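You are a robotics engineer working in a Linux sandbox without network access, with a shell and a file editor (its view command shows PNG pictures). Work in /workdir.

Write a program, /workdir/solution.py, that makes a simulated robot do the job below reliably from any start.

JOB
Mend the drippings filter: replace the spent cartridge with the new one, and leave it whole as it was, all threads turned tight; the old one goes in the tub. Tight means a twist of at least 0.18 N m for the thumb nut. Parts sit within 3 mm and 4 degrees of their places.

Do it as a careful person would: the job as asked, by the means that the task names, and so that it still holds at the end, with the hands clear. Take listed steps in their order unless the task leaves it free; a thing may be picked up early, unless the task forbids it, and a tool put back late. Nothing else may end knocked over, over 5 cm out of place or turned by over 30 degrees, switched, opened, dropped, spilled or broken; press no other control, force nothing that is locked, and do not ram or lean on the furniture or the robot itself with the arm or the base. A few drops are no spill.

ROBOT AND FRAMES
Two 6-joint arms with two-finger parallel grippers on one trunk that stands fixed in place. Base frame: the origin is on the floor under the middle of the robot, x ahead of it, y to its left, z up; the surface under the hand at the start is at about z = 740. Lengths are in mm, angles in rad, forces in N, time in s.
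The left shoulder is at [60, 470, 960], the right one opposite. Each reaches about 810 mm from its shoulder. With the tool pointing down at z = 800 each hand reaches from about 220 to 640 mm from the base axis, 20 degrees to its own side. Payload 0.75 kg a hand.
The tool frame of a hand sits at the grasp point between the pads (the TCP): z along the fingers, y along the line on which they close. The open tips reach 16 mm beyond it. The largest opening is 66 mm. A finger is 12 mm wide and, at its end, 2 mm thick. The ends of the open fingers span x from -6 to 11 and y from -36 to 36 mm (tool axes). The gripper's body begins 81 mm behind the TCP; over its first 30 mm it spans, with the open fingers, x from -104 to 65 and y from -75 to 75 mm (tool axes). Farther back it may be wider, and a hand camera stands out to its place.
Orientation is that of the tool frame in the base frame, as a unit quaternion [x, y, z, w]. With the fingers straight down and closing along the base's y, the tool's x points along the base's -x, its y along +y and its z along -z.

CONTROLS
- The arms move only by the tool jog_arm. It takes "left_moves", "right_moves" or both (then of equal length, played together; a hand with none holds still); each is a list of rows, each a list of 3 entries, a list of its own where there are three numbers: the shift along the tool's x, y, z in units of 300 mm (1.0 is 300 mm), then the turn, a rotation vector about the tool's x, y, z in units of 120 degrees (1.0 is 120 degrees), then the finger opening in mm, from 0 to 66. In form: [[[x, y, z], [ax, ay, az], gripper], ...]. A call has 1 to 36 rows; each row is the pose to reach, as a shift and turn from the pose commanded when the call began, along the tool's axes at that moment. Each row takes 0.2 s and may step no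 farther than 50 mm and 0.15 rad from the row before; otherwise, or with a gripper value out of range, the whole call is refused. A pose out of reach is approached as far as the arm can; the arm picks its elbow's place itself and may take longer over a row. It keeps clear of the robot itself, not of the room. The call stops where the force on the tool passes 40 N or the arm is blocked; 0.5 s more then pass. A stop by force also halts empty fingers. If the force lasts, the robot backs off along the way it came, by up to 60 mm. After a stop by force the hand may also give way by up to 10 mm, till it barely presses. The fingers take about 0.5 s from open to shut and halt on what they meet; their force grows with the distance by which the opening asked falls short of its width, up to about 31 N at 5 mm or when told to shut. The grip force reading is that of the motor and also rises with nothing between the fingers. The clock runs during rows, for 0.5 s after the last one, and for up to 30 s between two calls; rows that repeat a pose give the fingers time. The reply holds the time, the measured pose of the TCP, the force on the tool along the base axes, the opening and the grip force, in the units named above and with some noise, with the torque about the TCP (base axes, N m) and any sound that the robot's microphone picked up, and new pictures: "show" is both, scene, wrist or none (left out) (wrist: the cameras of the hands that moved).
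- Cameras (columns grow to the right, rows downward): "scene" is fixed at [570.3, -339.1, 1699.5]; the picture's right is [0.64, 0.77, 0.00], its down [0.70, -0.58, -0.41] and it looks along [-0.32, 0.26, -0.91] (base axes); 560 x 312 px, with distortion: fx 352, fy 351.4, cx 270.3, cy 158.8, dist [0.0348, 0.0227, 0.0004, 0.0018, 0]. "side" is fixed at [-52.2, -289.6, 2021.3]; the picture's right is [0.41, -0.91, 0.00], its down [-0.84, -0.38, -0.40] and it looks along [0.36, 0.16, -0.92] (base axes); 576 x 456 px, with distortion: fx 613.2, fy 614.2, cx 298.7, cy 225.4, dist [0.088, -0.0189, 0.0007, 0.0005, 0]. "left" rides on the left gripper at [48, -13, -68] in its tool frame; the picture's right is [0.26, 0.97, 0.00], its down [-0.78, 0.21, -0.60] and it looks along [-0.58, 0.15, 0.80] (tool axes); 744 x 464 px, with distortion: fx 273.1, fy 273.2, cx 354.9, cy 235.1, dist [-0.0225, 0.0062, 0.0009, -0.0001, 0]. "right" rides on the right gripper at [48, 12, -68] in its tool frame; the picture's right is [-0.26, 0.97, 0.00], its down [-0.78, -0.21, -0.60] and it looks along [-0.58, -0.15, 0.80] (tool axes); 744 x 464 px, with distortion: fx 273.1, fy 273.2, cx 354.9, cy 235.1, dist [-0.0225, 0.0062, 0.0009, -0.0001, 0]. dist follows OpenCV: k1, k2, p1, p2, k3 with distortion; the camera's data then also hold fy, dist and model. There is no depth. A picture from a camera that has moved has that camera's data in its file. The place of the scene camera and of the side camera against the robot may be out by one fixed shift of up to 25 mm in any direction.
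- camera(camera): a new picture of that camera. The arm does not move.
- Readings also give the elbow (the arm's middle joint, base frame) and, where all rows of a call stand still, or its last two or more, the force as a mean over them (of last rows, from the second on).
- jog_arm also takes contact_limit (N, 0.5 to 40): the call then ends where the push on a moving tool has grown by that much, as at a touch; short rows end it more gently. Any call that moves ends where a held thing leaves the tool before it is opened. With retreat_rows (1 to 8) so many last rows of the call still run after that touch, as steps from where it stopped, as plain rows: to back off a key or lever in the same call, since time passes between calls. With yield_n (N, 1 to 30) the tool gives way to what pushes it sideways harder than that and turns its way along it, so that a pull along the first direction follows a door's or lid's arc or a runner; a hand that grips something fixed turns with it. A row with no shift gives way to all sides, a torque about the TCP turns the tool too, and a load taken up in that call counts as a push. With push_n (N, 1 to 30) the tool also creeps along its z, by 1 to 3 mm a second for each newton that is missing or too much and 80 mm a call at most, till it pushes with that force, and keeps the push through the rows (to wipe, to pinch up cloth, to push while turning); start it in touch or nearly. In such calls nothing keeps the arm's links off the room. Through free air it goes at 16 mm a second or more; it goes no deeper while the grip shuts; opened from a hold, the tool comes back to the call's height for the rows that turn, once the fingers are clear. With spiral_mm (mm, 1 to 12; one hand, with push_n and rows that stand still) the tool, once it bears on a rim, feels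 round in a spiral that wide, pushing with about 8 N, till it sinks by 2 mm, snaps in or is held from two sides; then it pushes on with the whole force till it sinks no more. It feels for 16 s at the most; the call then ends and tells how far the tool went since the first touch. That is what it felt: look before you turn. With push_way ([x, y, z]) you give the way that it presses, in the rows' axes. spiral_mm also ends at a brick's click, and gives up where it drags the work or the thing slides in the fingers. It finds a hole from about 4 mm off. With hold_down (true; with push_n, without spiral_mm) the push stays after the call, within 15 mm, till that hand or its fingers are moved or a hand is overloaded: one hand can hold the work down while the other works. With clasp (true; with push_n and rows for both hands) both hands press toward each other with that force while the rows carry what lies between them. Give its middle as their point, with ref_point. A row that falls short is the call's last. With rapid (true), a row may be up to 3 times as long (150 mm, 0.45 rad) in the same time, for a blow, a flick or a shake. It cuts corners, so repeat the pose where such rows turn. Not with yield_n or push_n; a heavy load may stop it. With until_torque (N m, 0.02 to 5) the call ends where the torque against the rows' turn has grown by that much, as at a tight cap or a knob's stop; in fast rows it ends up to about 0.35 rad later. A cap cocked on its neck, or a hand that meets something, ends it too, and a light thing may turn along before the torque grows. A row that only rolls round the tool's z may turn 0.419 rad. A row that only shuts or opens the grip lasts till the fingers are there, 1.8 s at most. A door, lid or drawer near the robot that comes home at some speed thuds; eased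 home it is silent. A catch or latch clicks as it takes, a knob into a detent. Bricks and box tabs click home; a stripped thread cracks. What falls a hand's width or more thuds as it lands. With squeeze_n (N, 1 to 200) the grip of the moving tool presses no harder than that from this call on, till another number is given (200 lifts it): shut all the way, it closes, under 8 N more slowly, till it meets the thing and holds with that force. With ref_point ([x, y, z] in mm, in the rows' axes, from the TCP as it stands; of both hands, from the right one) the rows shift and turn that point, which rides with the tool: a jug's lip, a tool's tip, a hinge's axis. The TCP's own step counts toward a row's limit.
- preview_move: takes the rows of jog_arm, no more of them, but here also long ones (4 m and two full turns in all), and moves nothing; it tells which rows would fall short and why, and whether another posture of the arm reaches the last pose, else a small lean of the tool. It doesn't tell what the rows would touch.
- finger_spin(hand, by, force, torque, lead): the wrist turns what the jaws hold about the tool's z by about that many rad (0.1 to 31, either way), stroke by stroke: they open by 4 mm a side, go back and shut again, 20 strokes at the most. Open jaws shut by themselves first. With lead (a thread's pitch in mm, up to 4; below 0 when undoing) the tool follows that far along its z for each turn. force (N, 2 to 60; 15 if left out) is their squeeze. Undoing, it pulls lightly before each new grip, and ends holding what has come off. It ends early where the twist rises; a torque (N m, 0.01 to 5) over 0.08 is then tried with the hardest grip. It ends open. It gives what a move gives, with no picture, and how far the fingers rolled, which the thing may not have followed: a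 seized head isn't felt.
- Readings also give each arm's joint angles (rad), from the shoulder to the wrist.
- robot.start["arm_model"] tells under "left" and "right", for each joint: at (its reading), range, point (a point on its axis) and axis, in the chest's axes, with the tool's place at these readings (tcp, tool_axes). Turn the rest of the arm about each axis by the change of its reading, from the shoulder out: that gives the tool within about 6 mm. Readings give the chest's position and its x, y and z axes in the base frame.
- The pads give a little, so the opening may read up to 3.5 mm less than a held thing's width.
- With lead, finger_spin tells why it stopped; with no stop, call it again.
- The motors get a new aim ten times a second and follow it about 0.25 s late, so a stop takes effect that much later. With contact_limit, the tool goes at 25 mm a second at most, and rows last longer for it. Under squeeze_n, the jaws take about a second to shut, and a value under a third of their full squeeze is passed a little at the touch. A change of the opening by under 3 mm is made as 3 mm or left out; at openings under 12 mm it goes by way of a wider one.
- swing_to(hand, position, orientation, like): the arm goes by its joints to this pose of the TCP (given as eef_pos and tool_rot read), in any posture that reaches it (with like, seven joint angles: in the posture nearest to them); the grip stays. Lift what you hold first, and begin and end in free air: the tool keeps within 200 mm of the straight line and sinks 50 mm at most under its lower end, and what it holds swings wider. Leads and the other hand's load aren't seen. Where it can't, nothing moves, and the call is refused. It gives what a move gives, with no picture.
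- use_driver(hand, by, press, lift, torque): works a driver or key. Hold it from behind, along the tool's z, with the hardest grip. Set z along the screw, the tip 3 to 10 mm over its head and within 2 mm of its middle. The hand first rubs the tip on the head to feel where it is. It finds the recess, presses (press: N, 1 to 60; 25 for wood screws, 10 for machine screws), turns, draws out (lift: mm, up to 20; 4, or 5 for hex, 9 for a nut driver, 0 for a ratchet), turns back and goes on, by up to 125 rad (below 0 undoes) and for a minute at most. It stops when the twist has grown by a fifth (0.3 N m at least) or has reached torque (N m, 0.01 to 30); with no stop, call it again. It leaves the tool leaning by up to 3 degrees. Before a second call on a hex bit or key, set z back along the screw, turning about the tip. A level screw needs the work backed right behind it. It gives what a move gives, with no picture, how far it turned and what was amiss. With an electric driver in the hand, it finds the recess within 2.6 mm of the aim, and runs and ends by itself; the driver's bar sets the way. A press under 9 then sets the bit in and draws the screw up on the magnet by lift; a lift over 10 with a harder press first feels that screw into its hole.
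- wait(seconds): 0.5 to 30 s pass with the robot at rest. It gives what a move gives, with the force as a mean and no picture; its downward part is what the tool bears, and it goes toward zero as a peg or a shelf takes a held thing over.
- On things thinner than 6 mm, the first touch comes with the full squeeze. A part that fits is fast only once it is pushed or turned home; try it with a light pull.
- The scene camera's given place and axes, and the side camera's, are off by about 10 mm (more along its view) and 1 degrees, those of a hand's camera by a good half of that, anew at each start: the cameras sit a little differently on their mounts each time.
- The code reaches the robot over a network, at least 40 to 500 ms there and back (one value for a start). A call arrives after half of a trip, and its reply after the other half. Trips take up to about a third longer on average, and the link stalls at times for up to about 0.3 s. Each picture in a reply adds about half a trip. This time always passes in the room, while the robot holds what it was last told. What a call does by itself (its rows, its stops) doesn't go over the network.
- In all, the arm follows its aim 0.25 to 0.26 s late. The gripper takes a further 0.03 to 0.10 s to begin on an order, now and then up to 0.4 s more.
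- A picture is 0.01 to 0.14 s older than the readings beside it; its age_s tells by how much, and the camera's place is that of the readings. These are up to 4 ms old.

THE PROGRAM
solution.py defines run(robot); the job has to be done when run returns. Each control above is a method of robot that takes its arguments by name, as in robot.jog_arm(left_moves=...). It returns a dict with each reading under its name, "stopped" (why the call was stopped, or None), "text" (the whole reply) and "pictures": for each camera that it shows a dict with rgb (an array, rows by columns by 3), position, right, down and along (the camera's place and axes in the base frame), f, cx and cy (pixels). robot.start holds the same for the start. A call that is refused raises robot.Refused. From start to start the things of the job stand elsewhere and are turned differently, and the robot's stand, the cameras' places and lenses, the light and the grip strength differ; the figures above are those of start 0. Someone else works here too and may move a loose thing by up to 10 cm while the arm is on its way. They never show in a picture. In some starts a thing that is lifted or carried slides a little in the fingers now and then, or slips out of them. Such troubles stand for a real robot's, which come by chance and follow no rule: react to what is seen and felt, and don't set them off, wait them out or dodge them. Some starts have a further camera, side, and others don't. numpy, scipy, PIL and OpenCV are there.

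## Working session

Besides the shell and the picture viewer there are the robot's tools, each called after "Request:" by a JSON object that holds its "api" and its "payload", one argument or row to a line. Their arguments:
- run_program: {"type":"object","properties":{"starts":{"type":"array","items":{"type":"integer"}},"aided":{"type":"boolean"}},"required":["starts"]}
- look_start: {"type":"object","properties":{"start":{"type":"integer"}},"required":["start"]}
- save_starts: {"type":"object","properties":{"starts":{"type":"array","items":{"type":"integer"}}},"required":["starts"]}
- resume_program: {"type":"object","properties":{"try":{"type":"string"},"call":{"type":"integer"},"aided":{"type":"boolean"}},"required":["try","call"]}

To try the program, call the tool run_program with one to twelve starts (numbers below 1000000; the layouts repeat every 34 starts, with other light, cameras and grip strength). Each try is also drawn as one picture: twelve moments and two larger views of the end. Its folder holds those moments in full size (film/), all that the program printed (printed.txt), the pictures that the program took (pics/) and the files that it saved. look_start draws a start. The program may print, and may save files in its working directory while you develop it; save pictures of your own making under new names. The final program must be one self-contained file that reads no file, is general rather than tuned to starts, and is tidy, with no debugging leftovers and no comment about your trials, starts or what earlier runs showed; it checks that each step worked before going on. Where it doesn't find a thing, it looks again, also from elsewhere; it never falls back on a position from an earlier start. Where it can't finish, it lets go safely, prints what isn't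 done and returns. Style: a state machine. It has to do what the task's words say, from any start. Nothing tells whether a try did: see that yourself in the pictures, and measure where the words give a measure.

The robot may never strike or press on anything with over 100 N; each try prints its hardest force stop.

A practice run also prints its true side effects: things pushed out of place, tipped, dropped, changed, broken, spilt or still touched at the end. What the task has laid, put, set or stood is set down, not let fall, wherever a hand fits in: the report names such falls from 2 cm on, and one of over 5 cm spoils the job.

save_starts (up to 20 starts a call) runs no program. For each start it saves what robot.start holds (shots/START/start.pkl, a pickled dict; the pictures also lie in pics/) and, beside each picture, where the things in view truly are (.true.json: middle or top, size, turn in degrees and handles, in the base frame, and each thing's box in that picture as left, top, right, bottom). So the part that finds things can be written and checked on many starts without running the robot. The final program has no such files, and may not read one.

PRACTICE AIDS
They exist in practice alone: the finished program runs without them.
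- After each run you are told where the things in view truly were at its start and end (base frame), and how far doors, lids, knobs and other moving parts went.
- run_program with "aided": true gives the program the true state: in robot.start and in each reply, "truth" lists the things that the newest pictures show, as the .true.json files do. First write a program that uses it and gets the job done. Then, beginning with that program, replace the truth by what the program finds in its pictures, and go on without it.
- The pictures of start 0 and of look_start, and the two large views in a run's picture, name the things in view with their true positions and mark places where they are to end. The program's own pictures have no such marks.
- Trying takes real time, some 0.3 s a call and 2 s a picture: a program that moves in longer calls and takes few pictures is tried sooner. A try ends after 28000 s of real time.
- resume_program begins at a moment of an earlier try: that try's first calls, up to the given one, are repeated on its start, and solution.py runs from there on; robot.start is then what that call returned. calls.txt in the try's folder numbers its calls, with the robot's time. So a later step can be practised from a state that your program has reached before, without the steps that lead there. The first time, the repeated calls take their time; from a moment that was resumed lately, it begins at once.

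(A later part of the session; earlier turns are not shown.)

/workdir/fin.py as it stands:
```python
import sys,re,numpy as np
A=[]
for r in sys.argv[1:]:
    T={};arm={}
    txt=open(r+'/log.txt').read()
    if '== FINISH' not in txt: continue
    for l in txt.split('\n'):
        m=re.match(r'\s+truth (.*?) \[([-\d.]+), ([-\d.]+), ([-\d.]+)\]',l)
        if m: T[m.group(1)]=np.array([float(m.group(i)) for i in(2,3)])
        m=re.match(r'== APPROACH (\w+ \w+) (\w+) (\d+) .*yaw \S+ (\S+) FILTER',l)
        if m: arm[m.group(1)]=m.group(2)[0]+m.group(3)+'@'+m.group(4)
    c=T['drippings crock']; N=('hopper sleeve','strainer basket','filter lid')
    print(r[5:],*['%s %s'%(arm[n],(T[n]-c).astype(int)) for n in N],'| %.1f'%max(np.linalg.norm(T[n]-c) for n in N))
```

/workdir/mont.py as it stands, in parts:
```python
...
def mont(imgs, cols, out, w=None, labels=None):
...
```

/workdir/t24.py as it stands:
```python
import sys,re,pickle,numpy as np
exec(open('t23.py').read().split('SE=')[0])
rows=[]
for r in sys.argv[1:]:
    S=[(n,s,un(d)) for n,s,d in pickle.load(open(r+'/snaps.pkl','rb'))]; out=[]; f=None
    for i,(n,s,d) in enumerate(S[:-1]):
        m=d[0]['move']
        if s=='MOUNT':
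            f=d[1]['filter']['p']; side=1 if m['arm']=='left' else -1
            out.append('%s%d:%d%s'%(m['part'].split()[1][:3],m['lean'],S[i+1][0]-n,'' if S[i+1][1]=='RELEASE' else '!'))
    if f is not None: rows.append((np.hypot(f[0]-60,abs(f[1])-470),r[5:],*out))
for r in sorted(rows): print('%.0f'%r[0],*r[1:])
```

Request:
{"api": "run_program", "payload": {
  "starts": [29,30,28,16,20,39,41,46,63,68],
  "aided": true
}}

```text
start 29: the program ran to its end; ended at 791 s after 495 calls; force stops 0; side effects: none; picture: runs/036_start29/film.png
truly, at the start (base frame, mm): drippings crock middle [410.0, 28.0, 816.0], turned -160.0 degrees; new cartridge middle [240.0, -30.0, 757.0], turned 137.0 degrees; hopper sleeve middle [410.0, 28.0, 875.0], turned -160.0 degrees; strainer basket middle [410.0, 28.0, 918.0], turned -160.0 degrees; filter lid middle [410.0, 28.0, 945.0], turned -160.0 degrees; scrap top [523.0, -302.0, 744.0], turned -86.0 degrees; tub middle [523.0, -302.0, 760.0], turned -86.0 degrees
truly, at the end (base frame, mm): drippings crock middle [409.0, 29.0, 816.0], turned -161.0 degrees; new cartridge middle [409.0, 28.0, 851.0], turned -111.0 degrees; hopper sleeve middle [408.0, 29.0, 875.0], turned -166.0 degrees; strainer basket middle [407.0, 28.0, 918.0], turned -161.0 degrees; filter lid middle [407.0, 28.0, 945.0], turned -159.0 degrees; spent cartridge middle [520.0, -304.0, 761.0], turned 180.0 degrees; scrap top [525.0, -301.0, 744.0], turned -86.0 degrees; kit label middle [347.0, 650.0, 815.0], turned -90.0 degrees; label feeder middle [373.0, 650.0, 777.0], turned -90.0 degrees; tub middle [525.0, -301.0, 760.0], turned -86.0 degrees
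truly, parts that move: green box right inner wall turns from 90 (shut) to 0 (open) degrees: 0 at the start, 0 to 0 on the way, 0 at the end
The new cartridge is in, the filter is whole and tight, and the spent one is in the tub.

start 30: the program ran to its end; ended at 938 s after 606 calls; force stops 0; side effects: none; picture: runs/036_start30/film.png
truly, at the start (base frame, mm): drippings crock middle [458.0, 64.0, 816.0], turned -51.0 degrees; new cartridge middle [576.0, -84.0, 757.0], turned 103.0 degrees; hopper sleeve middle [458.0, 64.0, 875.0], turned -51.0 degrees; strainer basket middle [458.0, 64.0, 918.0], turned -51.0 degrees; filter lid middle [458.0, 64.0, 945.0], turned -51.0 degrees; scrap top [425.0, -321.0, 744.0], turned -117.0 degrees; tub middle [425.0, -321.0, 760.0], turned -117.0 degrees
truly, at the end (base frame, mm): drippings crock middle [456.0, 65.0, 816.0], turned -53.0 degrees; new cartridge middle [456.0, 65.0, 851.0], turned 117.0 degrees; hopper sleeve middle [456.0, 66.0, 875.0], turned -59.0 degrees; strainer basket middle [455.0, 66.0, 918.0], turned -54.0 degrees; filter lid middle [456.0, 67.0, 945.0], turned -51.0 degrees; spent cartridge middle [419.0, -322.0, 761.0], turned -1.0 degrees; scrap top [426.0, -321.0, 744.0], turned -117.0 degrees; tub middle [426.0, -321.0, 760.0], turned -117.0 degrees
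setback at call 272 MOUNT the new cartridge doesn't go on
setback at call 493 RELEASE the hopper sleeve doesn't sit true
The new cartridge is in, the filter is whole and tight, and the spent one is in the tub.

start 28: the program ran to its end; ended at 830 s after 525 calls; force stops 0; side effects: none; picture: runs/036_start28/film.png
truly, at the start (base frame, mm): drippings crock middle [388.0, 56.0, 816.0], turned -106.0 degrees; new cartridge middle [549.0, -69.0, 757.0], turned -145.0 degrees; hopper sleeve middle [388.0, 56.0, 875.0], turned -106.0 degrees; strainer basket middle [388.0, 56.0, 918.0], turned -106.0 degrees; filter lid middle [388.0, 56.0, 945.0], turned -106.0 degrees; scrap top [385.0, -154.0, 744.0], turned -174.0 degrees; tub middle [385.0, -154.0, 760.0], turned -174.0 degrees
truly, at the end (base frame, mm): drippings crock middle [385.0, 56.0, 816.0], turned -109.0 degrees; new cartridge middle [384.0, 57.0, 851.0], turned -173.0 degrees; hopper sleeve middle [384.0, 56.0, 875.0], turned -112.0 degrees; strainer basket middle [383.0, 57.0, 918.0], turned -106.0 degrees; filter lid middle [383.0, 57.0, 945.0], turned -106.0 degrees; spent cartridge middle [378.0, -154.0, 761.0], turned -89.0 degrees; scrap top [386.0, -152.0, 744.0], turned -174.0 degrees; tub middle [386.0, -152.0, 760.0], turned -174.0 degrees
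setback at call 437 APPROACH the hopper sleeve isn't where it was
The new cartridge is in, the filter is whole and tight, and the spent one is in the tub.

start 16: the program ran to its end; ended at 835 s after 530 calls; force stops 0; side effects: none; picture: runs/036_start16/film.png
truly, at the start (base frame, mm): drippings crock middle [314.0, 123.0, 816.0], turned -58.0 degrees; new cartridge middle [316.0, -87.0, 757.0], turned 113.0 degrees; hopper sleeve middle [314.0, 123.0, 875.0], turned -58.0 degrees; strainer basket middle [314.0, 123.0, 918.0], turned -58.0 degrees; filter lid middle [314.0, 123.0, 945.0], turned -58.0 degrees; scrap top [446.0, -333.0, 744.0], turned -86.0 degrees; tub middle [446.0, -333.0, 760.0], turned -86.0 degrees
truly, at the end (base frame, mm): drippings crock middle [314.0, 123.0, 816.0], turned -58.0 degrees; new cartridge middle [315.0, 122.0, 851.0], turned 127.0 degrees; hopper sleeve middle [314.0, 124.0, 875.0], turned -60.0 degrees; strainer basket middle [313.0, 124.0, 918.0], turned -60.0 degrees; filter lid middle [313.0, 124.0, 945.0], turned -59.0 degrees; spent cartridge middle [428.0, -334.0, 761.0], turned -26.0 degrees; scrap top [442.0, -335.0, 744.0], turned -88.0 degrees; kit label middle [347.0, 650.0, 815.0], turned -90.0 degrees; tub middle [442.0, -335.0, 760.0], turned -88.0 degrees; label feeder middle [373.0, 650.0, 777.0], turned -90.0 degrees
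truly, parts that move: green box right inner wall turns from 90 (shut) to 0 (open) degrees: 0 at the start, 0 to 0 on the way, 0 at the end; green box right wall top turns from 90 (shut) to 0 (open) degrees: 0 at the start, 0 to 0 on the way, 0 at the end
setback at call 418 GRASP stopped in row 4 (left hand): the held thing left the tool; the commanded pose is now the measured one
The new cartridge is in, the filter is whole and tight, and the spent one is in the tub.

start 20: the program ran to its end; ended at 793 s after 499 calls; force stops 0; side effects: none; picture: runs/036_start20/film.png
truly, at the start (base frame, mm): drippings crock middle [327.0, 57.0, 816.0], turned -67.0 degrees; new cartridge middle [474.0, 4.0, 757.0], turned -163.0 degrees; hopper sleeve middle [327.0, 57.0, 875.0], turned -67.0 degrees; strainer basket middle [327.0, 57.0, 918.0], turned -67.0 degrees; filter lid middle [327.0, 57.0, 945.0], turned -67.0 degrees; scrap top [351.0, -240.0, 744.0], turned -98.0 degrees; tub middle [351.0, -240.0, 760.0], turned -98.0 degrees
truly, at the end (base frame, mm): drippings crock middle [326.0, 58.0, 816.0], turned -67.0 degrees; new cartridge middle [325.0, 59.0, 851.0], turned -179.0 degrees; hopper sleeve middle [326.0, 59.0, 875.0], turned -69.0 degrees; strainer basket middle [326.0, 60.0, 918.0], turned -66.0 degrees; filter lid middle [325.0, 60.0, 945.0], turned -67.0 degrees; spent cartridge middle [344.0, -238.0, 761.0], turned -30.0 degrees; scrap top [354.0, -237.0, 744.0], turned -97.0 degrees; tub middle [354.0, -237.0, 760.0], turned -97.0 degrees; label feeder middle [373.0, 650.0, 777.0], turned -90.0 degrees
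truly, parts that move: green box right inner wall turns from 90 (shut) to 0 (open) degrees: 0 at the start, 0 to 0 on the way, 0 at the end; green box right lid wing turns from 90 (shut) to 0 (open) degrees: 0 at the start, 0 to 0 on the way, 0 at the end
The new cartridge is in, the filter is whole and tight, and the spent one is in the tub.

start 39: the program ran to its end; ended at 1025 s after 455 calls; force stops 0; side effects: none; picture: runs/036_start39/film.png
truly, at the start (base frame, mm): drippings crock middle [305.0, -70.0, 816.0], turned -81.0 degrees; new cartridge middle [498.0, 73.0, 757.0], turned 81.0 degrees; hopper sleeve middle [305.0, -70.0, 875.0], turned -81.0 degrees; strainer basket middle [305.0, -70.0, 918.0], turned -81.0 degrees; filter lid middle [305.0, -70.0, 945.0], turned -81.0 degrees; scrap top [398.0, -280.0, 744.0], turned -114.0 degrees; tub middle [398.0, -280.0, 760.0], turned -114.0 degrees
truly, at the end (base frame, mm): drippings crock middle [305.0, -70.0, 816.0], turned -81.0 degrees; red seal disc middle [305.0, -71.0, 831.0], turned -81.0 degrees; new cartridge middle [306.0, -71.0, 851.0], turned 58.0 degrees; clamp disc middle [308.0, -67.0, 893.0], turned -62.0 degrees; hopper sleeve middle [318.0, 204.0, 795.0], turned -152.0 degrees; strainer basket middle [468.0, -103.0, 754.0], turned -143.0 degrees; filter lid middle [563.0, -379.0, 759.0], turned -130.0 degrees; thumb nut middle [419.0, -459.0, 747.0], turned -31.0 degrees; spent cartridge middle [400.0, -280.0, 761.0], turned -110.0 degrees; scrap top [400.0, -278.0, 744.0], turned -114.0 degrees; tub middle [400.0, -278.0, 760.0], turned -114.0 degrees
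setback at call 295 RELEASE the clamp disc isn't where it was
setback at call 321 SEARCH the clamp disc wasn't found
setback at call 347 SEARCH the clamp disc wasn't found
setback at call 373 SEARCH the clamp disc wasn't found
setback at call 399 SEARCH the clamp disc wasn't found
setback at call 425 SEARCH the clamp disc wasn't found
setback at call 451 SEARCH the clamp disc wasn't found
Given up, as the clamp disc wasn't found. Not done: the clamp disc isn't on the filter; the thumb nut isn't on the filter; the hopper sleeve isn't on the filter; the strainer basket isn't on the filter; the filter lid isn't on the filter; the thumb nut isn't tight.

start 41: the program ran to its end; ended at 790 s after 494 calls; force stops 0; side effects: none; picture: runs/036_start41/film.png
truly, at the start (base frame, mm): drippings crock middle [385.0, 102.0, 816.0], turned -77.0 degrees; new cartridge middle [499.0, -94.0, 757.0], turned -65.0 degrees; hopper sleeve middle [385.0, 102.0, 875.0], turned -77.0 degrees; strainer basket middle [385.0, 102.0, 918.0], turned -77.0 degrees; filter lid middle [385.0, 102.0, 945.0], turned -77.0 degrees; scrap top [340.0, -158.0, 744.0], turned 133.0 degrees; tub middle [340.0, -158.0, 760.0], turned 133.0 degrees; drippings filter leaflet middle [695.0, 94.0, 873.0], turned -84.0 degrees
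truly, at the end (base frame, mm): drippings crock middle [384.0, 103.0, 816.0], turned -77.0 degrees; new cartridge middle [385.0, 103.0, 851.0], turned -105.0 degrees; hopper sleeve middle [384.0, 104.0, 875.0], turned -79.0 degrees; strainer basket middle [385.0, 104.0, 918.0], turned -81.0 degrees; filter lid middle [385.0, 105.0, 945.0], turned -76.0 degrees; spent cartridge middle [326.0, -167.0, 761.0], turned -10.0 degrees; scrap top [335.0, -163.0, 744.0], turned 132.0 degrees; kit label middle [347.0, 650.0, 815.0], turned -90.0 degrees; tub middle [335.0, -163.0, 760.0], turned 132.0 degrees; label feeder middle [373.0, 650.0, 777.0], turned -90.0 degrees
truly, parts that move: green box right inner wall turns from 90 (shut) to 0 (open) degrees: 0 at the start, 0 to 0 on the way, 0 at the end; green box right wall top turns from 90 (shut) to 0 (open) degrees: 0 at the start, 0 to 0 on the way, 0 at the end; green box right outer wall turns from 90 (shut) to 0 (open) degrees: 0 at the start, 0 to 0 on the way, 0 at the end; green box right back ear turns from 90 (shut) to 0 (open) degrees: 0 at the start, 0 to 0 on the way, 0 at the end; green box right front ear turns from 90 (shut) to 0 (open) degrees: -0 at the start, -0 to -0 on the way, -0 at the end; green box right lid wing turns from 90 (shut) to 0 (open) degrees: 0 at the start, 0 to 0 on the way, 0 at the end
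The new cartridge is in, the filter is whole and tight, and the spent one is in the tub.

start 46: the program ran to its end; ended at 925 s after 518 calls; force stops 0; side effects: none; picture: runs/036_start46/film.png
truly, at the start (base frame, mm): drippings crock middle [398.0, 119.0, 816.0], turned -155.0 degrees; new cartridge middle [421.0, -105.0, 757.0], turned 80.0 degrees; hopper sleeve middle [398.0, 119.0, 875.0], turned -155.0 degrees; strainer basket middle [398.0, 119.0, 918.0], turned -155.0 degrees; filter lid middle [398.0, 119.0, 945.0], turned -155.0 degrees; scrap top [280.0, -168.0, 744.0], turned -103.0 degrees; tub middle [280.0, -168.0, 760.0], turned -103.0 degrees
truly, at the end (base frame, mm): drippings crock middle [398.0, 120.0, 816.0], turned -155.0 degrees; new cartridge middle [398.0, 119.0, 851.0], turned -169.0 degrees; hopper sleeve middle [398.0, 120.0, 875.0], turned -157.0 degrees; strainer basket middle [399.0, 120.0, 918.0], turned -154.0 degrees; filter lid middle [399.0, 120.0, 945.0], turned -154.0 degrees; spent cartridge middle [279.0, -168.0, 761.0], turned -150.0 degrees; scrap top [280.0, -168.0, 744.0], turned -103.0 degrees; tub middle [280.0, -168.0, 760.0], turned -103.0 degrees
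truly, parts that move: green box right inner wall turns from 90 (shut) to 0 (open) degrees: 0 at the start, 0 to 0 on the way, 0 at the end; green box right lid wing turns from 90 (shut) to 0 (open) degrees: 0 at the start, 0 to 0 on the way, 0 at the end
setback at call 212 GRASP stopped in row 6 (left hand): the held thing left the tool; the commanded pose is now the measured one
The new cartridge is in, the filter is whole and tight, and the spent one is in the tub.

start 63: the program ran to its end; ended at 835 s after 532 calls; force stops 0; side effects: none; picture: runs/036_start63/film.png
truly, at the start (base frame, mm): drippings crock middle [410.0, 28.0, 816.0], turned -160.0 degrees; new cartridge middle [240.0, -30.0, 757.0], turned 137.0 degrees; hopper sleeve middle [410.0, 28.0, 875.0], turned -160.0 degrees; strainer basket middle [410.0, 28.0, 918.0], turned -160.0 degrees; filter lid middle [410.0, 28.0, 945.0], turned -160.0 degrees; scrap top [523.0, -302.0, 744.0], turned -86.0 degrees; tub middle [523.0, -302.0, 760.0], turned -86.0 degrees
truly, at the end (base frame, mm): drippings crock middle [407.0, 29.0, 816.0], turned -163.0 degrees; hopper sleeve middle [407.0, 30.0, 875.0], turned -163.0 degrees; filter lid middle [407.0, 31.0, 945.0], turned -161.0 degrees; spent cartridge middle [523.0, -303.0, 761.0], turned 177.0 degrees; scrap top [524.0, -301.0, 744.0], turned -86.0 degrees; kit label middle [347.0, 650.0, 815.0], turned -90.0 degrees; label feeder middle [373.0, 650.0, 777.0], turned -90.0 degrees; tub middle [524.0, -301.0, 760.0], turned -86.0 degrees
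truly, parts that move: green box right inner wall turns from 90 (shut) to 0 (open) degrees: 0 at the start, 0 to 0 on the way, 0 at the end; green box right wall top turns from 90 (shut) to 0 (open) degrees: 0 at the start, 0 to 0 on the way, 0 at the end
The new cartridge is in, the filter is whole and tight, and the spent one is in the tub.

start 68: the program ran to its end; ended at 957 s after 503 calls; force stops 0; side effects: none; picture: runs/036_start68/film.png
truly, at the start (base frame, mm): drippings crock middle [397.0, 43.0, 816.0], turned -112.0 degrees; new cartridge middle [396.0, -121.0, 757.0], turned -10.0 degrees; hopper sleeve middle [397.0, 43.0, 875.0], turned -112.0 degrees; strainer basket middle [397.0, 43.0, 918.0], turned -112.0 degrees; filter lid middle [397.0, 43.0, 945.0], turned -112.0 degrees; scrap top [355.0, -305.0, 744.0], turned -113.0 degrees; tub middle [355.0, -305.0, 760.0], turned -113.0 degrees; drippings filter leaflet middle [659.0, 24.0, 873.0], turned -75.0 degrees
truly, at the end (base frame, mm): drippings crock middle [395.0, 45.0, 816.0], turned -113.0 degrees; new cartridge middle [395.0, 45.0, 851.0], turned 30.0 degrees; hopper sleeve middle [395.0, 45.0, 875.0], turned -134.0 degrees; strainer basket middle [395.0, 45.0, 918.0], turned -111.0 degrees; filter lid middle [395.0, 46.0, 945.0], turned -110.0 degrees; spent cartridge middle [355.0, -304.0, 761.0], turned -58.0 degrees; scrap top [355.0, -305.0, 744.0], turned -113.0 degrees; tub middle [355.0, -305.0, 760.0], turned -113.0 degrees
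truly, parts that move: green box right lid wing turns from 90 (shut) to 0 (open) degrees: 0 at the start, 0 to 0 on the way, 0 at the end
The new cartridge is in, the filter is whole and tight, and the spent one is in the tub.
```

```bash
cd /workdir; cat lg.sh; ./lg.sh 036_start39 262 300 220; ls runs/036_start39/pics | sed -n 60,110p
```

```text
#!/bin/bash
# lg.sh RUN FROM TO : log lines from call FROM to call TO
awk -v a=${2:-0} -v b=${3:-99999} '/^[0-9]/{n=$1} n>=a&&n<=b' /workdir/runs/$1/log.txt | sed -E 's/ +/ /g; s/\[ /[/g; s/ \]/]/g; s/show=wrist/PIC/; s/squeeze_n=/sq/; s/ share//; s/truth/T/; s/ None//g; s/head pan.*//' | grep -v -E "T (tub|scrap|kit|label|drippings filter|green|red)" | cut -c1-${4:-170}
262 l 4 t 471.9 [294.1 -74.9 902.8] [7.3 -15.] F [1 1 -7] Tz 0.02 roll 0.02 gap 66.0 
263 l 1 PIC t 472.8 [294.2 -74.9 903.6] [7.3 -15.] F [-1 0 -6] Tz 0.0 roll 0.02 gap 66.0 
 T new cartridge [306.0, -71.0, 851.0] 58.0 0
 fit see_filter 0.70/297 [293.2 -72. 828.] [0.7 -0.6] moved [-0.1 -0.4 0.6] 
 fit see 0.61/179 [294. -72.3 833.8] [0.3 -0.5] moved [0.7 -0.3 -0.2] 
== CHOOSE rise 6.2
== APPROACH clamp disc right 0 w54 yaw 2 60 FILTER [294. -72. 868.] rise 6.2
264 l 25 t 479.3 [238.3 380. 1090.7] [-0.1 -0.] F [2 -2 -8] Tz -0.02 roll 0.21 gap 66.0 
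265 r 17 t 483.6 [410.1 -456.1 801.1] [-0.3 0.3] F [2 0 5] Tz 0.02 roll -0.01 gap 65.7 
266 r 1 PIC t 484.4 [409.8 -456.2 800.7] [-0.3 0.3] F [2 0 6] Tz 0.05 roll -0.01 gap 65.7 
 fit see 0.68/213 [408.4 -456.2 754.7] [0.1 -0.4] moved [-0. -0.2 -0.2] 
267 r 3 t 486.6 [410. -456.6 775.3] [-0.3 0.4] F [3 1 4] Tz 0.04 roll -0.01 gap 65.7 
268 r 1 PIC t 487.5 [409.7 -456.7 774.8] [-0.4 0.4] F [2 0 4] Tz 0.05 roll -0.01 gap 65.7 
 fit see 0.61/257 [408.6 -456. 754.8] [0.1 -0.1] moved [0.1 0.2 0.1] 
== GRASP clamp disc rise 6.2
269 r 3 t 489.3 [411.3 -456.1 759.4] [-0.1 0.1] F [-8 0 5] Tz -0.06 roll -0.00 gap 65.7 
270 r 2 sq200 t 491.1 [412.9 -456.2 759.4] [0.1 -0.] F [-10 -1 4] Tz -0.05 roll 0.00 gap 53.6 
271 r 4 t 492.6 [413.2 -456.1 783.6] [0.3 0.] F [-1 0 -9] Tz 0.01 roll -0.00 gap 53.6 
272 r 1 PIC t 493.5 [413.4 -456. 783.9] [0.3 0.] F [1 0 -8] Tz 0.05 roll -0.00 gap 53.6 
 T clamp disc [419.0, -459.0, 786.0] -136.0 0
 T thumb nut [419.0, -459.0, 747.0] -31.0 0
 fit see_held 0.66/240 [410.2 -456.3 779.5] [-0.3 0.2] moved [1.1 -0.4 2.6] 
== MOUNT clamp disc rise 6.2
273 r 18 t 498.4 [295.7 -69.8 913.1] [-1. 0.8] F [2 2 5] Tz 0.02 roll -0.02 gap 53.6 
274 r 1 PIC t 499.3 [295.6 -69.8 912.6] [-1. 0.8] F [2 3 4] Tz 0.05 roll -0.02 gap 53.6 
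 T clamp disc [305.0, -73.0, 915.0] -79.0 1
 fit see_held 0.63/243 [294. -72.6 908.3] [1.1 -0.6] moved [0. -0. 2.6] 
 fit see_filter 0.70/309 [294.4 -71. 827.] [0.2 -0.7] moved [1.2 1. -1.] 
275 r 3 t 501.4 [295.2 -68.3 899.2] [-0.3 1.] F [1 2 4] Tz -0.04 roll -0.01 gap 53.6 
276 r 1 t 502.3 [295.9 -69.3 898.7] [-0.1 0.8] F [-2 -4 -3] Tz -0.03 roll -0.01 gap 53.6 
277 r 1 PIC t 503.2 [296.2 -69.3 898.9] [-0.2 0.8] F [-2 -3 -3] Tz 0.01 roll -0.01 gap 53.6 
 T clamp disc [305.0, -72.0, 901.0] -79.0 1
 fit see_held 0.62/244 [294.7 -72.1 894.4] [0.2 -0.7] moved [0.1 -0. 2.4] 
 fit see_filter 0.71/314 [294.5 -70.8 827.1] [0.5 0.7] moved [0.1 0.2 0.1] 
278 r 1 t 504.8 [297.3 -67.7 899.5] [-0.6 -0.8] F [-7 -12 -2] Tz 0.03 roll 0.00 gap 53.6 
279 r 1 t 505.7 [297.1 -67.5 899.6] [-0.6 -0.7] F [2 4 -1] Tz 0.01 roll -0.00 gap 53.6 
280 r 1 t 506.6 [297.1 -67.6 899.6] [-0.6 -0.7] F [2 4 -1] Tz 0.02 roll -0.00 gap 53.6 
281 r 1 t 507.5 [297.2 -67.6 899.7] [-0.6 -0.7] F [1 4 -2] Tz 0.02 roll -0.00 gap 53.6 
282 r 1 PIC t 508.4 [297.2 -67.7 899.6] [-0.7 -0.7] F [2 3 -1] Tz 0.02 roll -0.00 gap 53.6 
 T clamp disc [306.0, -70.0, 902.0] -79.0 1
 fit see_held 0.60/242 [295.5 -70.6 895.5] [0.9 1.1] moved [-0.1 -0. 2.8] 
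 fit see_filter 0.69/316 [294.5 -70.5 827.1] [0.4 0.5] moved [-0. 0.3 -0.] 
283 r 1 t 509.8 [297.2 -67.7 899.7] [-0.7 -0.7] F [1 2 -1] Tz 0.02 roll -0.00 gap 53.6 
284 r 1 t 510.7 [297.2 -67.7 899.8] [-0.7 -0.7] F [0 1 -2] Tz 0.04 roll -0.00 gap 53.6 
285 r 1 t 511.6 [297.2 -67.6 899.8] [-0.7 -0.7] F [1 4 -1] Tz 0.0 roll -0.00 gap 53.6 
286 r 1 t 512.5 [297.3 -67.7 899.9] [-0.7 -0.7] F [1 3 -2] Tz -0.01 roll -0.00 gap 53.6 
287 r 1 PIC t 513.4 [297.3 -67.7 899.9] [-0.7 -0.7] F [2 3 -1] Tz 0.01 roll -0.00 gap 53.6 
 fit see_held 0.60/242 [295.7 -70.6 895.7] [0.8 1.] moved [0.1 0.1 2.4] 
 fit see_filter 0.70/316 [294.5 -70.5 827.] [0.4 0.5] moved [0. 0.1 -0.] 
288 r 1 t 514.8 [298.1 -66.3 895.5] [-0.6 -0.5] F [0 1 10] Tz 0.02 roll -0.01 gap 53.6 
289 r 3 t 516.1 [297.9 -65.5 889.7] [-0.2 0.2] F [4 5 13] Tz 0.0 roll -0.00 gap 52.4 
290 r 3 t 517.4 [297.2 -66.5 885.5] [-0.1 0.2] F [2 3 11] Tz -0.01 roll -0.00 gap 51.5 
291 r 3 t 518.7 [297.1 -66.7 884.6] [-0. 0.2] F [-1 0 15] Tz 0.05 roll 0.00 gap 51.5 
== RELEASE clamp disc rise 6.2
292 r 1 t 519.5 [297.1 -66.8 884.8] [0. 0.1] F [-3 -5 -4] Tz 0.01 roll -0.00 gap 51.1 
293 r 2 sq200 t 520.8 [296.9 -66.6 885.] [-0.1 0.2] F [-1 -2 -2] Tz 0.07 roll 0.00 gap 66.0 
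294 r 4 t 522.4 [297.5 -66.7 928.] [0. 0.3] F [0 0 -7] Tz -0.01 roll 0.00 gap 66.0 
295 r 1 PIC t 523.2 [297.8 -66.5 928.6] [0. 0.4] F [-1 0 -7] Tz 0.02 roll 0.00 gap 66.0 
 T clamp disc [308.0, -67.0, 893.0] -62.0 48
 fit see_filter 0.68/346 [294.5 -70.6 826.9] [0.3 -0.2] moved [-0. -0.1 -0.1] 
 fit see 0.23/190 [291.5 -70.7 865.6] [0.2 -0.2] moved [-3.3 0.1 -1.3] BAD
== SETBACK the clamp disc isn't where it was
== CHOOSE rise 6.2
== SEARCH clamp disc rise 6.2
296 r 4 t 525.2 [297.6 -66.6 1016.6] [0. 0.3] F [-1 -2 -6] Tz 0.05 roll 0.00 gap 66.0 
297 r 9 t 527.7 [295.1 -206. 1013.9] [-0.1 -0.1] F [8 10 4] Tz -0.04 roll -0.62 gap 66.0 
298 r 1 PIC t 528.6 [295. -206.2 1013.8] [-0.1 -0.2] F [8 9 3] Tz 0.01 roll -0.62 gap 66.0 
299 r 11 t 531.7 [191.8 -158.2 1015.1] [0.2 0.2] F [5 10 3] Tz 0.04 roll 0.57 gap 66.0 
300 r 1 PIC t 532.6 [191.5 -158.2 1015.1] [0.2 0.2] F [6 10 3] Tz 0.0 roll 0.57 gap 66.0 
 fit scan 0.00/0 [300. 40. 739.4] [0. 0.] moved [0. 0. 0.] BAD
 fit scan 0.46/93 [402.2 -281.3 743.7] [-0.6 0.] moved [-1.8 -1.3 4.3] 
 fit scan 0.26/71 [643.6 -136.3 739.6] [-0.1 0.1] moved [-0.4 -0.3 0.2] BAD
 fit scan 0.26/68 [701. -114.1 740.3] [-0.1 0.1] moved [1. 1.9 0.9] BAD
 fit scan 0.27/93 [381.1 -222.9 738.8] [0. -0.] moved [-2.9 1.1 -0.6] BAD
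 fit scan 0.00/0 [296. 28. 754.4] [0. 0.] moved [0. 0. 0.] BAD
 fit scan 0.48/94 [399. -281.1 752.] [0.3 -0.1] moved [3. -1.1 -2.4] 
 fit scan 0.26/73 [629.1 -139.3 754.7] [-0.1 -0.1] moved [1.1 0.7 0.3] BAD
 fit scan 0.24/69 [681.2 -120.9 754.8] [-0.2 0.1] moved [1.2 -0.9 0.4] BAD
 fit scan 0.00/0 [308. 16. 754.4] [0. 0.] moved [0. 0. 0.] BAD
 fit scan 0.00/0 [380. -4. 739.4] [0. 0.] moved [0. 0. 0.] BAD
 fit scan 0.30/80 [396.1 -284.7 739.9] [-0. 0.] moved [0.1 -0.7 0.6] BAD
 fit scan 0.31/71 [417.7 -291.4 740.2] [-0. 0.1] moved [1.7 0.6 0.8] BAD
 fit scan 0.00/0 [340. -44. 739.4] [0. 0.] moved [0. 0. 0.] BAD
 fit scan 0.37/41 [468.1 -84.2 741.9] [-0. -0.1] moved [8.1 -0.2 2.5] 
 fit scan 0.00/0 [368. -12. 754.4] [0. 0.] moved [0. 0. 0.] BAD
 fit scan 0.28/81 [386.8 -280.3 754.9] [-0.1 -0.1] moved [2.8 -0.3 0.6] BAD
 fit scan 0.34/72 [407.5 -286.4 754.] [0. -0.1] moved [-0.5 -2.4 -0.4] 
 fit scan 0.00/0 [328. -48. 754.4] [0. 0.] moved [0. 0. 0.] BAD
 fit scan 0.23/67 [703.1 -135.7 756.3] [0.1 -0.] moved [3.1 0.3 1.9] BAD
 fit <genexpr> 0.28/91 [285.8 -69.6 866.] [0.3 -0.2] moved [-8.9 1.1 -0.9] BAD
 fit <genexpr> 0.30/95 [295.8 -73.8 866.1] [0.3 -0.] moved [1. -3.1 -0.8] BAD
100_left.png
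107_left.json
107_left.png
111_right.json
111_right.png
114_right.json
114_right.png
125_right.json
125_right.png
134_right.json
134_right.png
143_right.json
143_right.png
152_right.json
152_right.png
162_right.json
162_right.png
173_right.json
173_right.png
181_right.json
181_right.png
189_right.json
189_right.png
197_right.json
197_right.png
206_right.json
206_right.png
213_right.json
213_right.png
215_right.json
215_right.png
220_right.json
220_right.png
222_right.json
222_right.png
231_right.json
231_right.png
233_right.json
233_right.png
235_right.json
235_right.png
242_right.json
242_right.png
244_right.json
244_right.png
255_right.json
255_right.png
257_right.json
257_right.png
259_right.json
259_right.png
```

```bash
cd /workdir; python3 fin.py runs/036_*; python3 t23.py runs/036_*; python3 tight.py runs/036_*; python3 t24.py runs/036_*
```

```text
036_start16 l0@-54 [0 1] l0@-54 [-1  1] l0@-54 [-1  1] | 1.4
036_start20 l0@-38 [0 1] l0@-58 [0 2] l0@-57 [-1  2] | 2.2
036_start28 l0@-12 [-1  0] l15@-52 [-2  1] l15@-52 [-2  1] | 2.2
036_start29 l0@8 [-1  0] l15@-52 [-2 -1] l15@-52 [-2 -1] | 2.2
036_start30 l0@13 [0 1] l15@-47 [-1  1] l15@-47 [0 2] | 2.0
036_start41 l0@-29 [0 1] l0@-49 [1 1] l0@-49 [1 2] | 2.2
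036_start46 l0@-26 [0 0] l0@-46 [1 0] l0@-46 [1 0] | 1.0
036_start63 l0@8 [0 1] l15@-52 [1 1] l15@-52 [0 2] | 2.0
036_start68 l0@-13 [0 0] l0@-53 [0 0] l15@-53 [0 1] | 1.0
hopper sleeve 10 seen-aimed | true final | true at last look | seen-crock(vertical) | tilt*105
   [ 0.89  0.29  0.39  0.52 -0.63  0.45  0.27  0.11 -0.21 -0.61] 
   [0.7  0.68 0.46 0.52 0.59 0.5  0.54 0.58 0.9  0.59]
strainer basket 9 seen-aimed | true final | true at last look | seen-crock(vertical) | tilt*105
   [ 0.18  0.08  0.9   0.26  0.19  0.29 -0.44 -0.03 -0.57  0.36] 
   [0.52 0.45 0.94 0.75 0.76 0.92 0.29 0.17 0.47 0.62]
filter lid 9 seen-aimed | true final | true at last look | seen-crock(vertical) | tilt*105
   [ 0.52  0.23  1.12  0.32  0.51  0.4  -0.65  0.19  0.01 -0.18] 
   [0.44 0.4  0.84 1.23 0.67 0.83 0.62 0.45 0.31 0.14]
036_start16 grip 32 Fz 14 (-127|315,123,-58) (-123|314,123,-58) STOP (130|314,123,-58) 9 13 16 19 29 24 28 35 36 (95|314,123,-58) (95|314,123,-58)
036_start20 NOSTOP (159|326,58,-67) (-132|326,58,-67) (-64|326,58,-67) (-3|326,58,-67) (57|326,58,-67) (118|326,58,-67) (177|326,58,-67) 2 5 4 5 5 4 8 5 6 8 8 10 8 2 7 7 17 9 12 20 16 34 25 27 30 38 (-6|326,58,-67) (-6|326,58,-67)
036_start28 NOSTOP (106|388,56,-106) (168|388,56,-106) (-132|388,56,-106) (-72|388,56,-106) (-12|388,56,-106) (49|388,56,-106) (109|388,56,-106) 5 2 7 7 11 11 7 10 9 8 9 11 14 22 12 17 15 24 17 26 24 35 23 31 35 35 (-43|385,56,-109) (-44|385,56,-109)
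036_start29 grip 33 Fz 17 (-143|409,29,-160) (-141|409,29,-161) STOP (101|409,29,-161) 11 12 21 18 19 22 25 32 27 36 (56|409,29,-161) (56|409,29,-161)
036_start30 grip 33 Fz 14 (-125|458,65,-51) (-125|458,65,-51) STOP (128|457,65,-52) 9 15 11 20 23 17 14 21 31 30 33 (94|456,65,-53) (94|456,65,-53)
036_start41 grip 33 Fz 14 (-135|384,103,-77) (-132|384,103,-77) STOP (105|384,103,-77) 15 16 25 21 25 19 26 19 24 28 32 42 (55|384,103,-77) (55|384,103,-77)
036_start46 grip 33 Fz 10 (-113|398,120,-155) (-113|398,120,-155) STOP (137|398,120,-155) 13 18 21 25 25 30 29 27 15 15 11 20 26 36 42 (106|398,120,-155) (106|398,120,-155)
036_start63 NOSTOP (158|408,29,-161) (-139|408,29,-161) (-79|408,29,-161) (-20|408,29,-161) (42|408,29,-162) (101|408,29,-162) (162|408,29,-162) 11 7 7 3 8 8 6 10 8 5 6 9 4 5 13 16 24 20 21 31 32 32 (1|407,29,-163) (0|407,29,-163)
036_start68 NOSTOP (167|397,43,-111) (-133|397,44,-111) (-74|397,44,-112) (-13|396,44,-112) (48|396,44,-112) (108|396,44,-112) (168|396,44,-112) 8 6 9 8 8 8 4 6 9 9 6 12 12 17 22 23 27 27 29 39 (31|395,44,-113) (30|395,45,-113)
431 036_start16 car15:16 dis0:8 nut0:10 sle0:22 bas0:11 lid0:25
461 036_start39 car15:12 dis0:19
490 036_start41 car30:15 dis0:10 nut0:9 sle0:15 bas0:14 lid0:11
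492 036_start20 car30:12 dis0:10 nut0:8 sle0:22 bas0:14 lid0:8
493 036_start46 car0:21 dis0:14 nut0:10 sle0:21 bas0:11 lid0:13
528 036_start28 car30:11 dis0:12 nut0:18 sle0:21 bas15:9 lid15:8
535 036_start68 car15:12 dis0:12 nut0:9 sle0:20 bas0:11 lid15:8
563 036_start63 car30:12 dis0:20 nut0:14 sle0:25 bas15:19 lid15:22
564 036_start29 car30:11 dis0:16 nut0:7 sle0:22 bas15:12 lid15:14
570 036_start30 car30:22! car30:17 dis0:10 nut0:10 sle0:18 sle0:21 bas15:14 lid15:17
```

```bash
cd /workdir; ls runs/036_start39/pics | grep png | sed -n 56,80p | tr '\n' ' '; python3 - <<'E'
import cv2,numpy as np
ims=[cv2.imread(f'runs/036_start39/pics/{n}_right.png') for n in ('287','295','298','300')]
cv2.imwrite('tmp/m.png',np.vstack([np.hstack(ims[:2]),np.hstack(ims[2:])]))
E
```

```text
263_right.png 266_right.png 274_right.png 278_left.png 280_left.png 285_left.png 287_left.png 290_left.png 302_left.png 305_right.png 307_right.png 312_right.png 314_right.png 317_right.png 322_right.png 327_right.png 336_right.png 339_right.png 341_right.png 343_right.png 346_right.png 348_right.png 350_right.png 353_left.png 356_left.png [ WARN:0@0.033] global loadsave.cpp:275 findDecoder imread_('runs/036_start39/pics/287_right.png'): can't open/read file: check file path/integrity
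[ WARN:0@0.033] global loadsave.cpp:275 findDecoder imread_('runs/036_start39/pics/295_right.png'): can't open/read file: check file path/integrity
[ WARN:0@0.033] global loadsave.cpp:275 findDecoder imread_('runs/036_start39/pics/298_right.png'): can't open/read file: check file path/integrity
[ WARN:0@0.033] global loadsave.cpp:275 findDecoder imread_('runs/036_start39/pics/300_right.png'): can't open/read file: check file path/integrity
Traceback (most recent call last):
  File "<stdin>", line 3, in <module>
cv2.error: OpenCV(4.12.0) :-1: error: (-5:Bad argument) in function 'imwrite'
> Overload resolution failed:
>  - img data type = object is not supported
>  - Expected Ptr<cv::UMat> for argument 'img'
```

View /workdir/tmp/m.png

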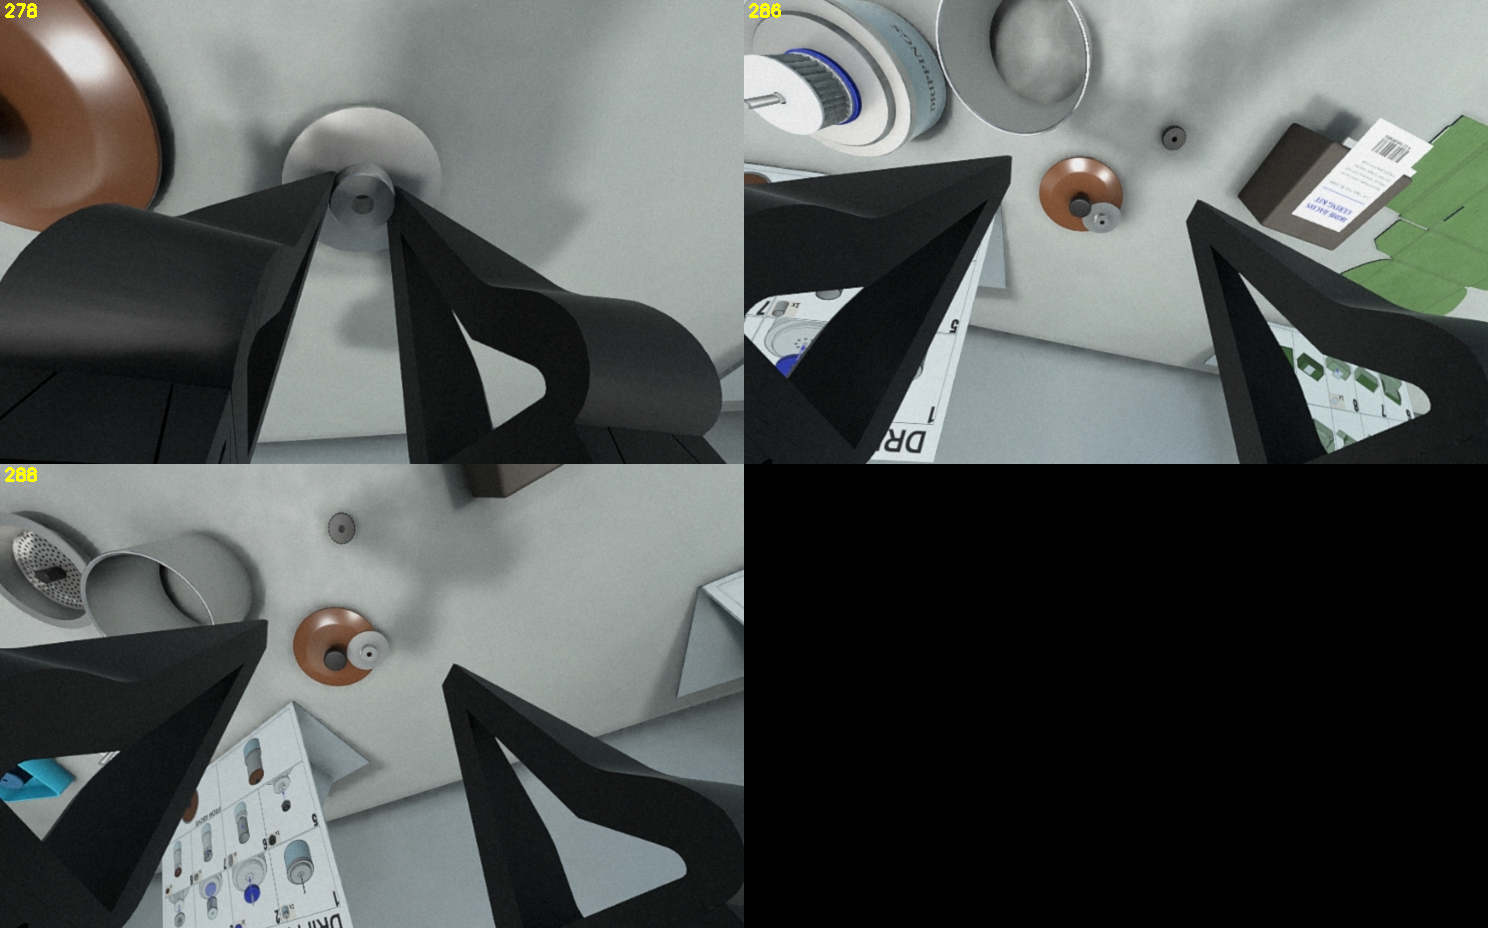

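```bash
cd /workdir; cat mont.py; ls runs/036_start39/pics | grep png | tr '\n' ' '; grep -c PIC <(./lg.sh 036_start39 0 295); sed -n 283,300p runs/036_start39/calls.txt
```

```text
import sys, cv2, numpy as np
def mont(imgs, cols, out, w=None, labels=None):
    ims=[]
    for i,im in enumerate(imgs):
        if isinstance(im,str): im=cv2.imread(im)
        if w: im=cv2.resize(im,(w,int(im.shape[0]*w/im.shape[1])),interpolation=cv2.INTER_AREA if w<im.shape[1] else cv2.INTER_CUBIC)
        im=im.copy()
        if labels: cv2.putText(im,str(labels[i]),(4,16),0,0.55,(0,255,255),2)
        ims.append(im)
    H=max(i.shape[0] for i in ims); W=max(i.shape[1] for i in ims)
    rows=(len(ims)+cols-1)//cols
    M=np.zeros((rows*H,cols*W,3),np.uint8)
    for i,im in enumerate(ims):
        M[i//cols*H:i//cols*H+im.shape[0], i%cols*W:i%cols*W+im.shape[1]]=im
    cv2.imwrite(out,M)
if __name__=='__main__':
    import os
    out,cols,w=sys.argv[1],int(sys.argv[2]),int(sys.argv[3])
    mont(sys.argv[4:],cols,out,w or None,[os.path.basename(f)[:-4] for f in sys.argv[4:]])
000_left.png 000_right.png 000_scene.png 000_side.png 006_left.png 009_left.png 011_left.png 016_right.png 019_right.png 021_right.png 026_left.png 028_left.png 031_left.png 035_right.png 038_right.png 040_right.png 045_right.png 047_right.png 052_right.png 055_right.png 064_right.png 067_right.png 069_right.png 074_right.png 077_right.png 086_right.png 090_left.png 093_left.png 097_left.png 100_left.png 107_left.png 111_right.png 114_right.png 125_right.png 134_right.png 143_right.png 152_right.png 162_right.png 173_right.png 181_right.png 189_right.png 197_right.png 206_right.png 213_right.png 215_right.png 220_right.png 222_right.png 231_right.png 233_right.png 235_right.png 242_right.png 244_right.png 255_right.png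 257_right.png 259_right.png 263_right.png 266_right.png 274_right.png 278_left.png 280_left.png 285_left.png 287_left.png 290_left.png 302_left.png 305_right.png 307_right.png 312_right.png 314_right.png 317_right.png 322_right.png 327_right.png 336_right.png 339_right.png 341_right.png 343_right.png 346_right.png 348_right.png 350_right.png 353_left.png 356_left.png 358_left.png 360_left.png 362_left.png 364_left.png 368_right.png 370_right.png 372_right.png 374_right.png 376_right.png 378_right.png 382_left.png 384_left.png 386_left.png 388_left.png 391_left.png 393_left.png 396_right.png 398_right.png 400_right.png 402_right.png 405_right.png 407_right.png 410_left.png 412_left.png 414_left.png 417_left.png 419_left.png 421_left.png 424_right.png 426_right.png 428_right.png 430_right.png 433_right.png 435_right.png 438_left.png 440_left.png 442_left.png 444_left.png 447_left.png 449_left.png 452_right.png 454_right.png 456_right.png 458_right.png 460_right.png 463_right.png 466_left.png 468_left.png 470_left.png 472_left.png 474_left.png 476_left.png 480_right.png 482_right.png 484_right.png 486_right.png 488_right.png 490_right.png 493_left.png 496_left.png 498_left.png 500_left.png 502_left.png 504_left.png 68
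283 509.8 s jog_arm
284 510.7 s jog_arm
285 511.6 s jog_arm
286 512.5 s jog_arm
287 513.4 s jog_arm
288 514.8 s jog_arm
289 516.1 s jog_arm
290 517.4 s jog_arm
291 518.7 s jog_arm
292 519.5 s jog_arm
293 520.8 s jog_arm
294 522.4 s jog_arm
295 523.2 s jog_arm
296 525.2 s jog_arm
297 527.7 s jog_arm
298 528.6 s jog_arm
299 531.7 s jog_arm
300 532.6 s jog_arm
```

```bash
cd /workdir; cat > pic.py <<'E'
import sys,glob,re,os
from mont import mont
def pics(run):
    fs=sorted(f for f in glob.glob(f'runs/{run}/pics/*.png') if not os.path.basename(f).startswith('000'))
    calls=[int(l.split()[0]) for l in open(f'runs/{run}/log.txt') if re.match(r'\d+ ',l) and 'show=wrist' in l]
    return dict(zip(calls,fs))
if __name__=='__main__':
    P=pics(sys.argv[1]); cs=[int(c) for c in sys.argv[2:]]
    mont([P[c] for c in cs],2,'tmp/m.png',None,cs)
E
python3 pic.py 036_start39 287 295 298 300
```

```text
(no output)
```

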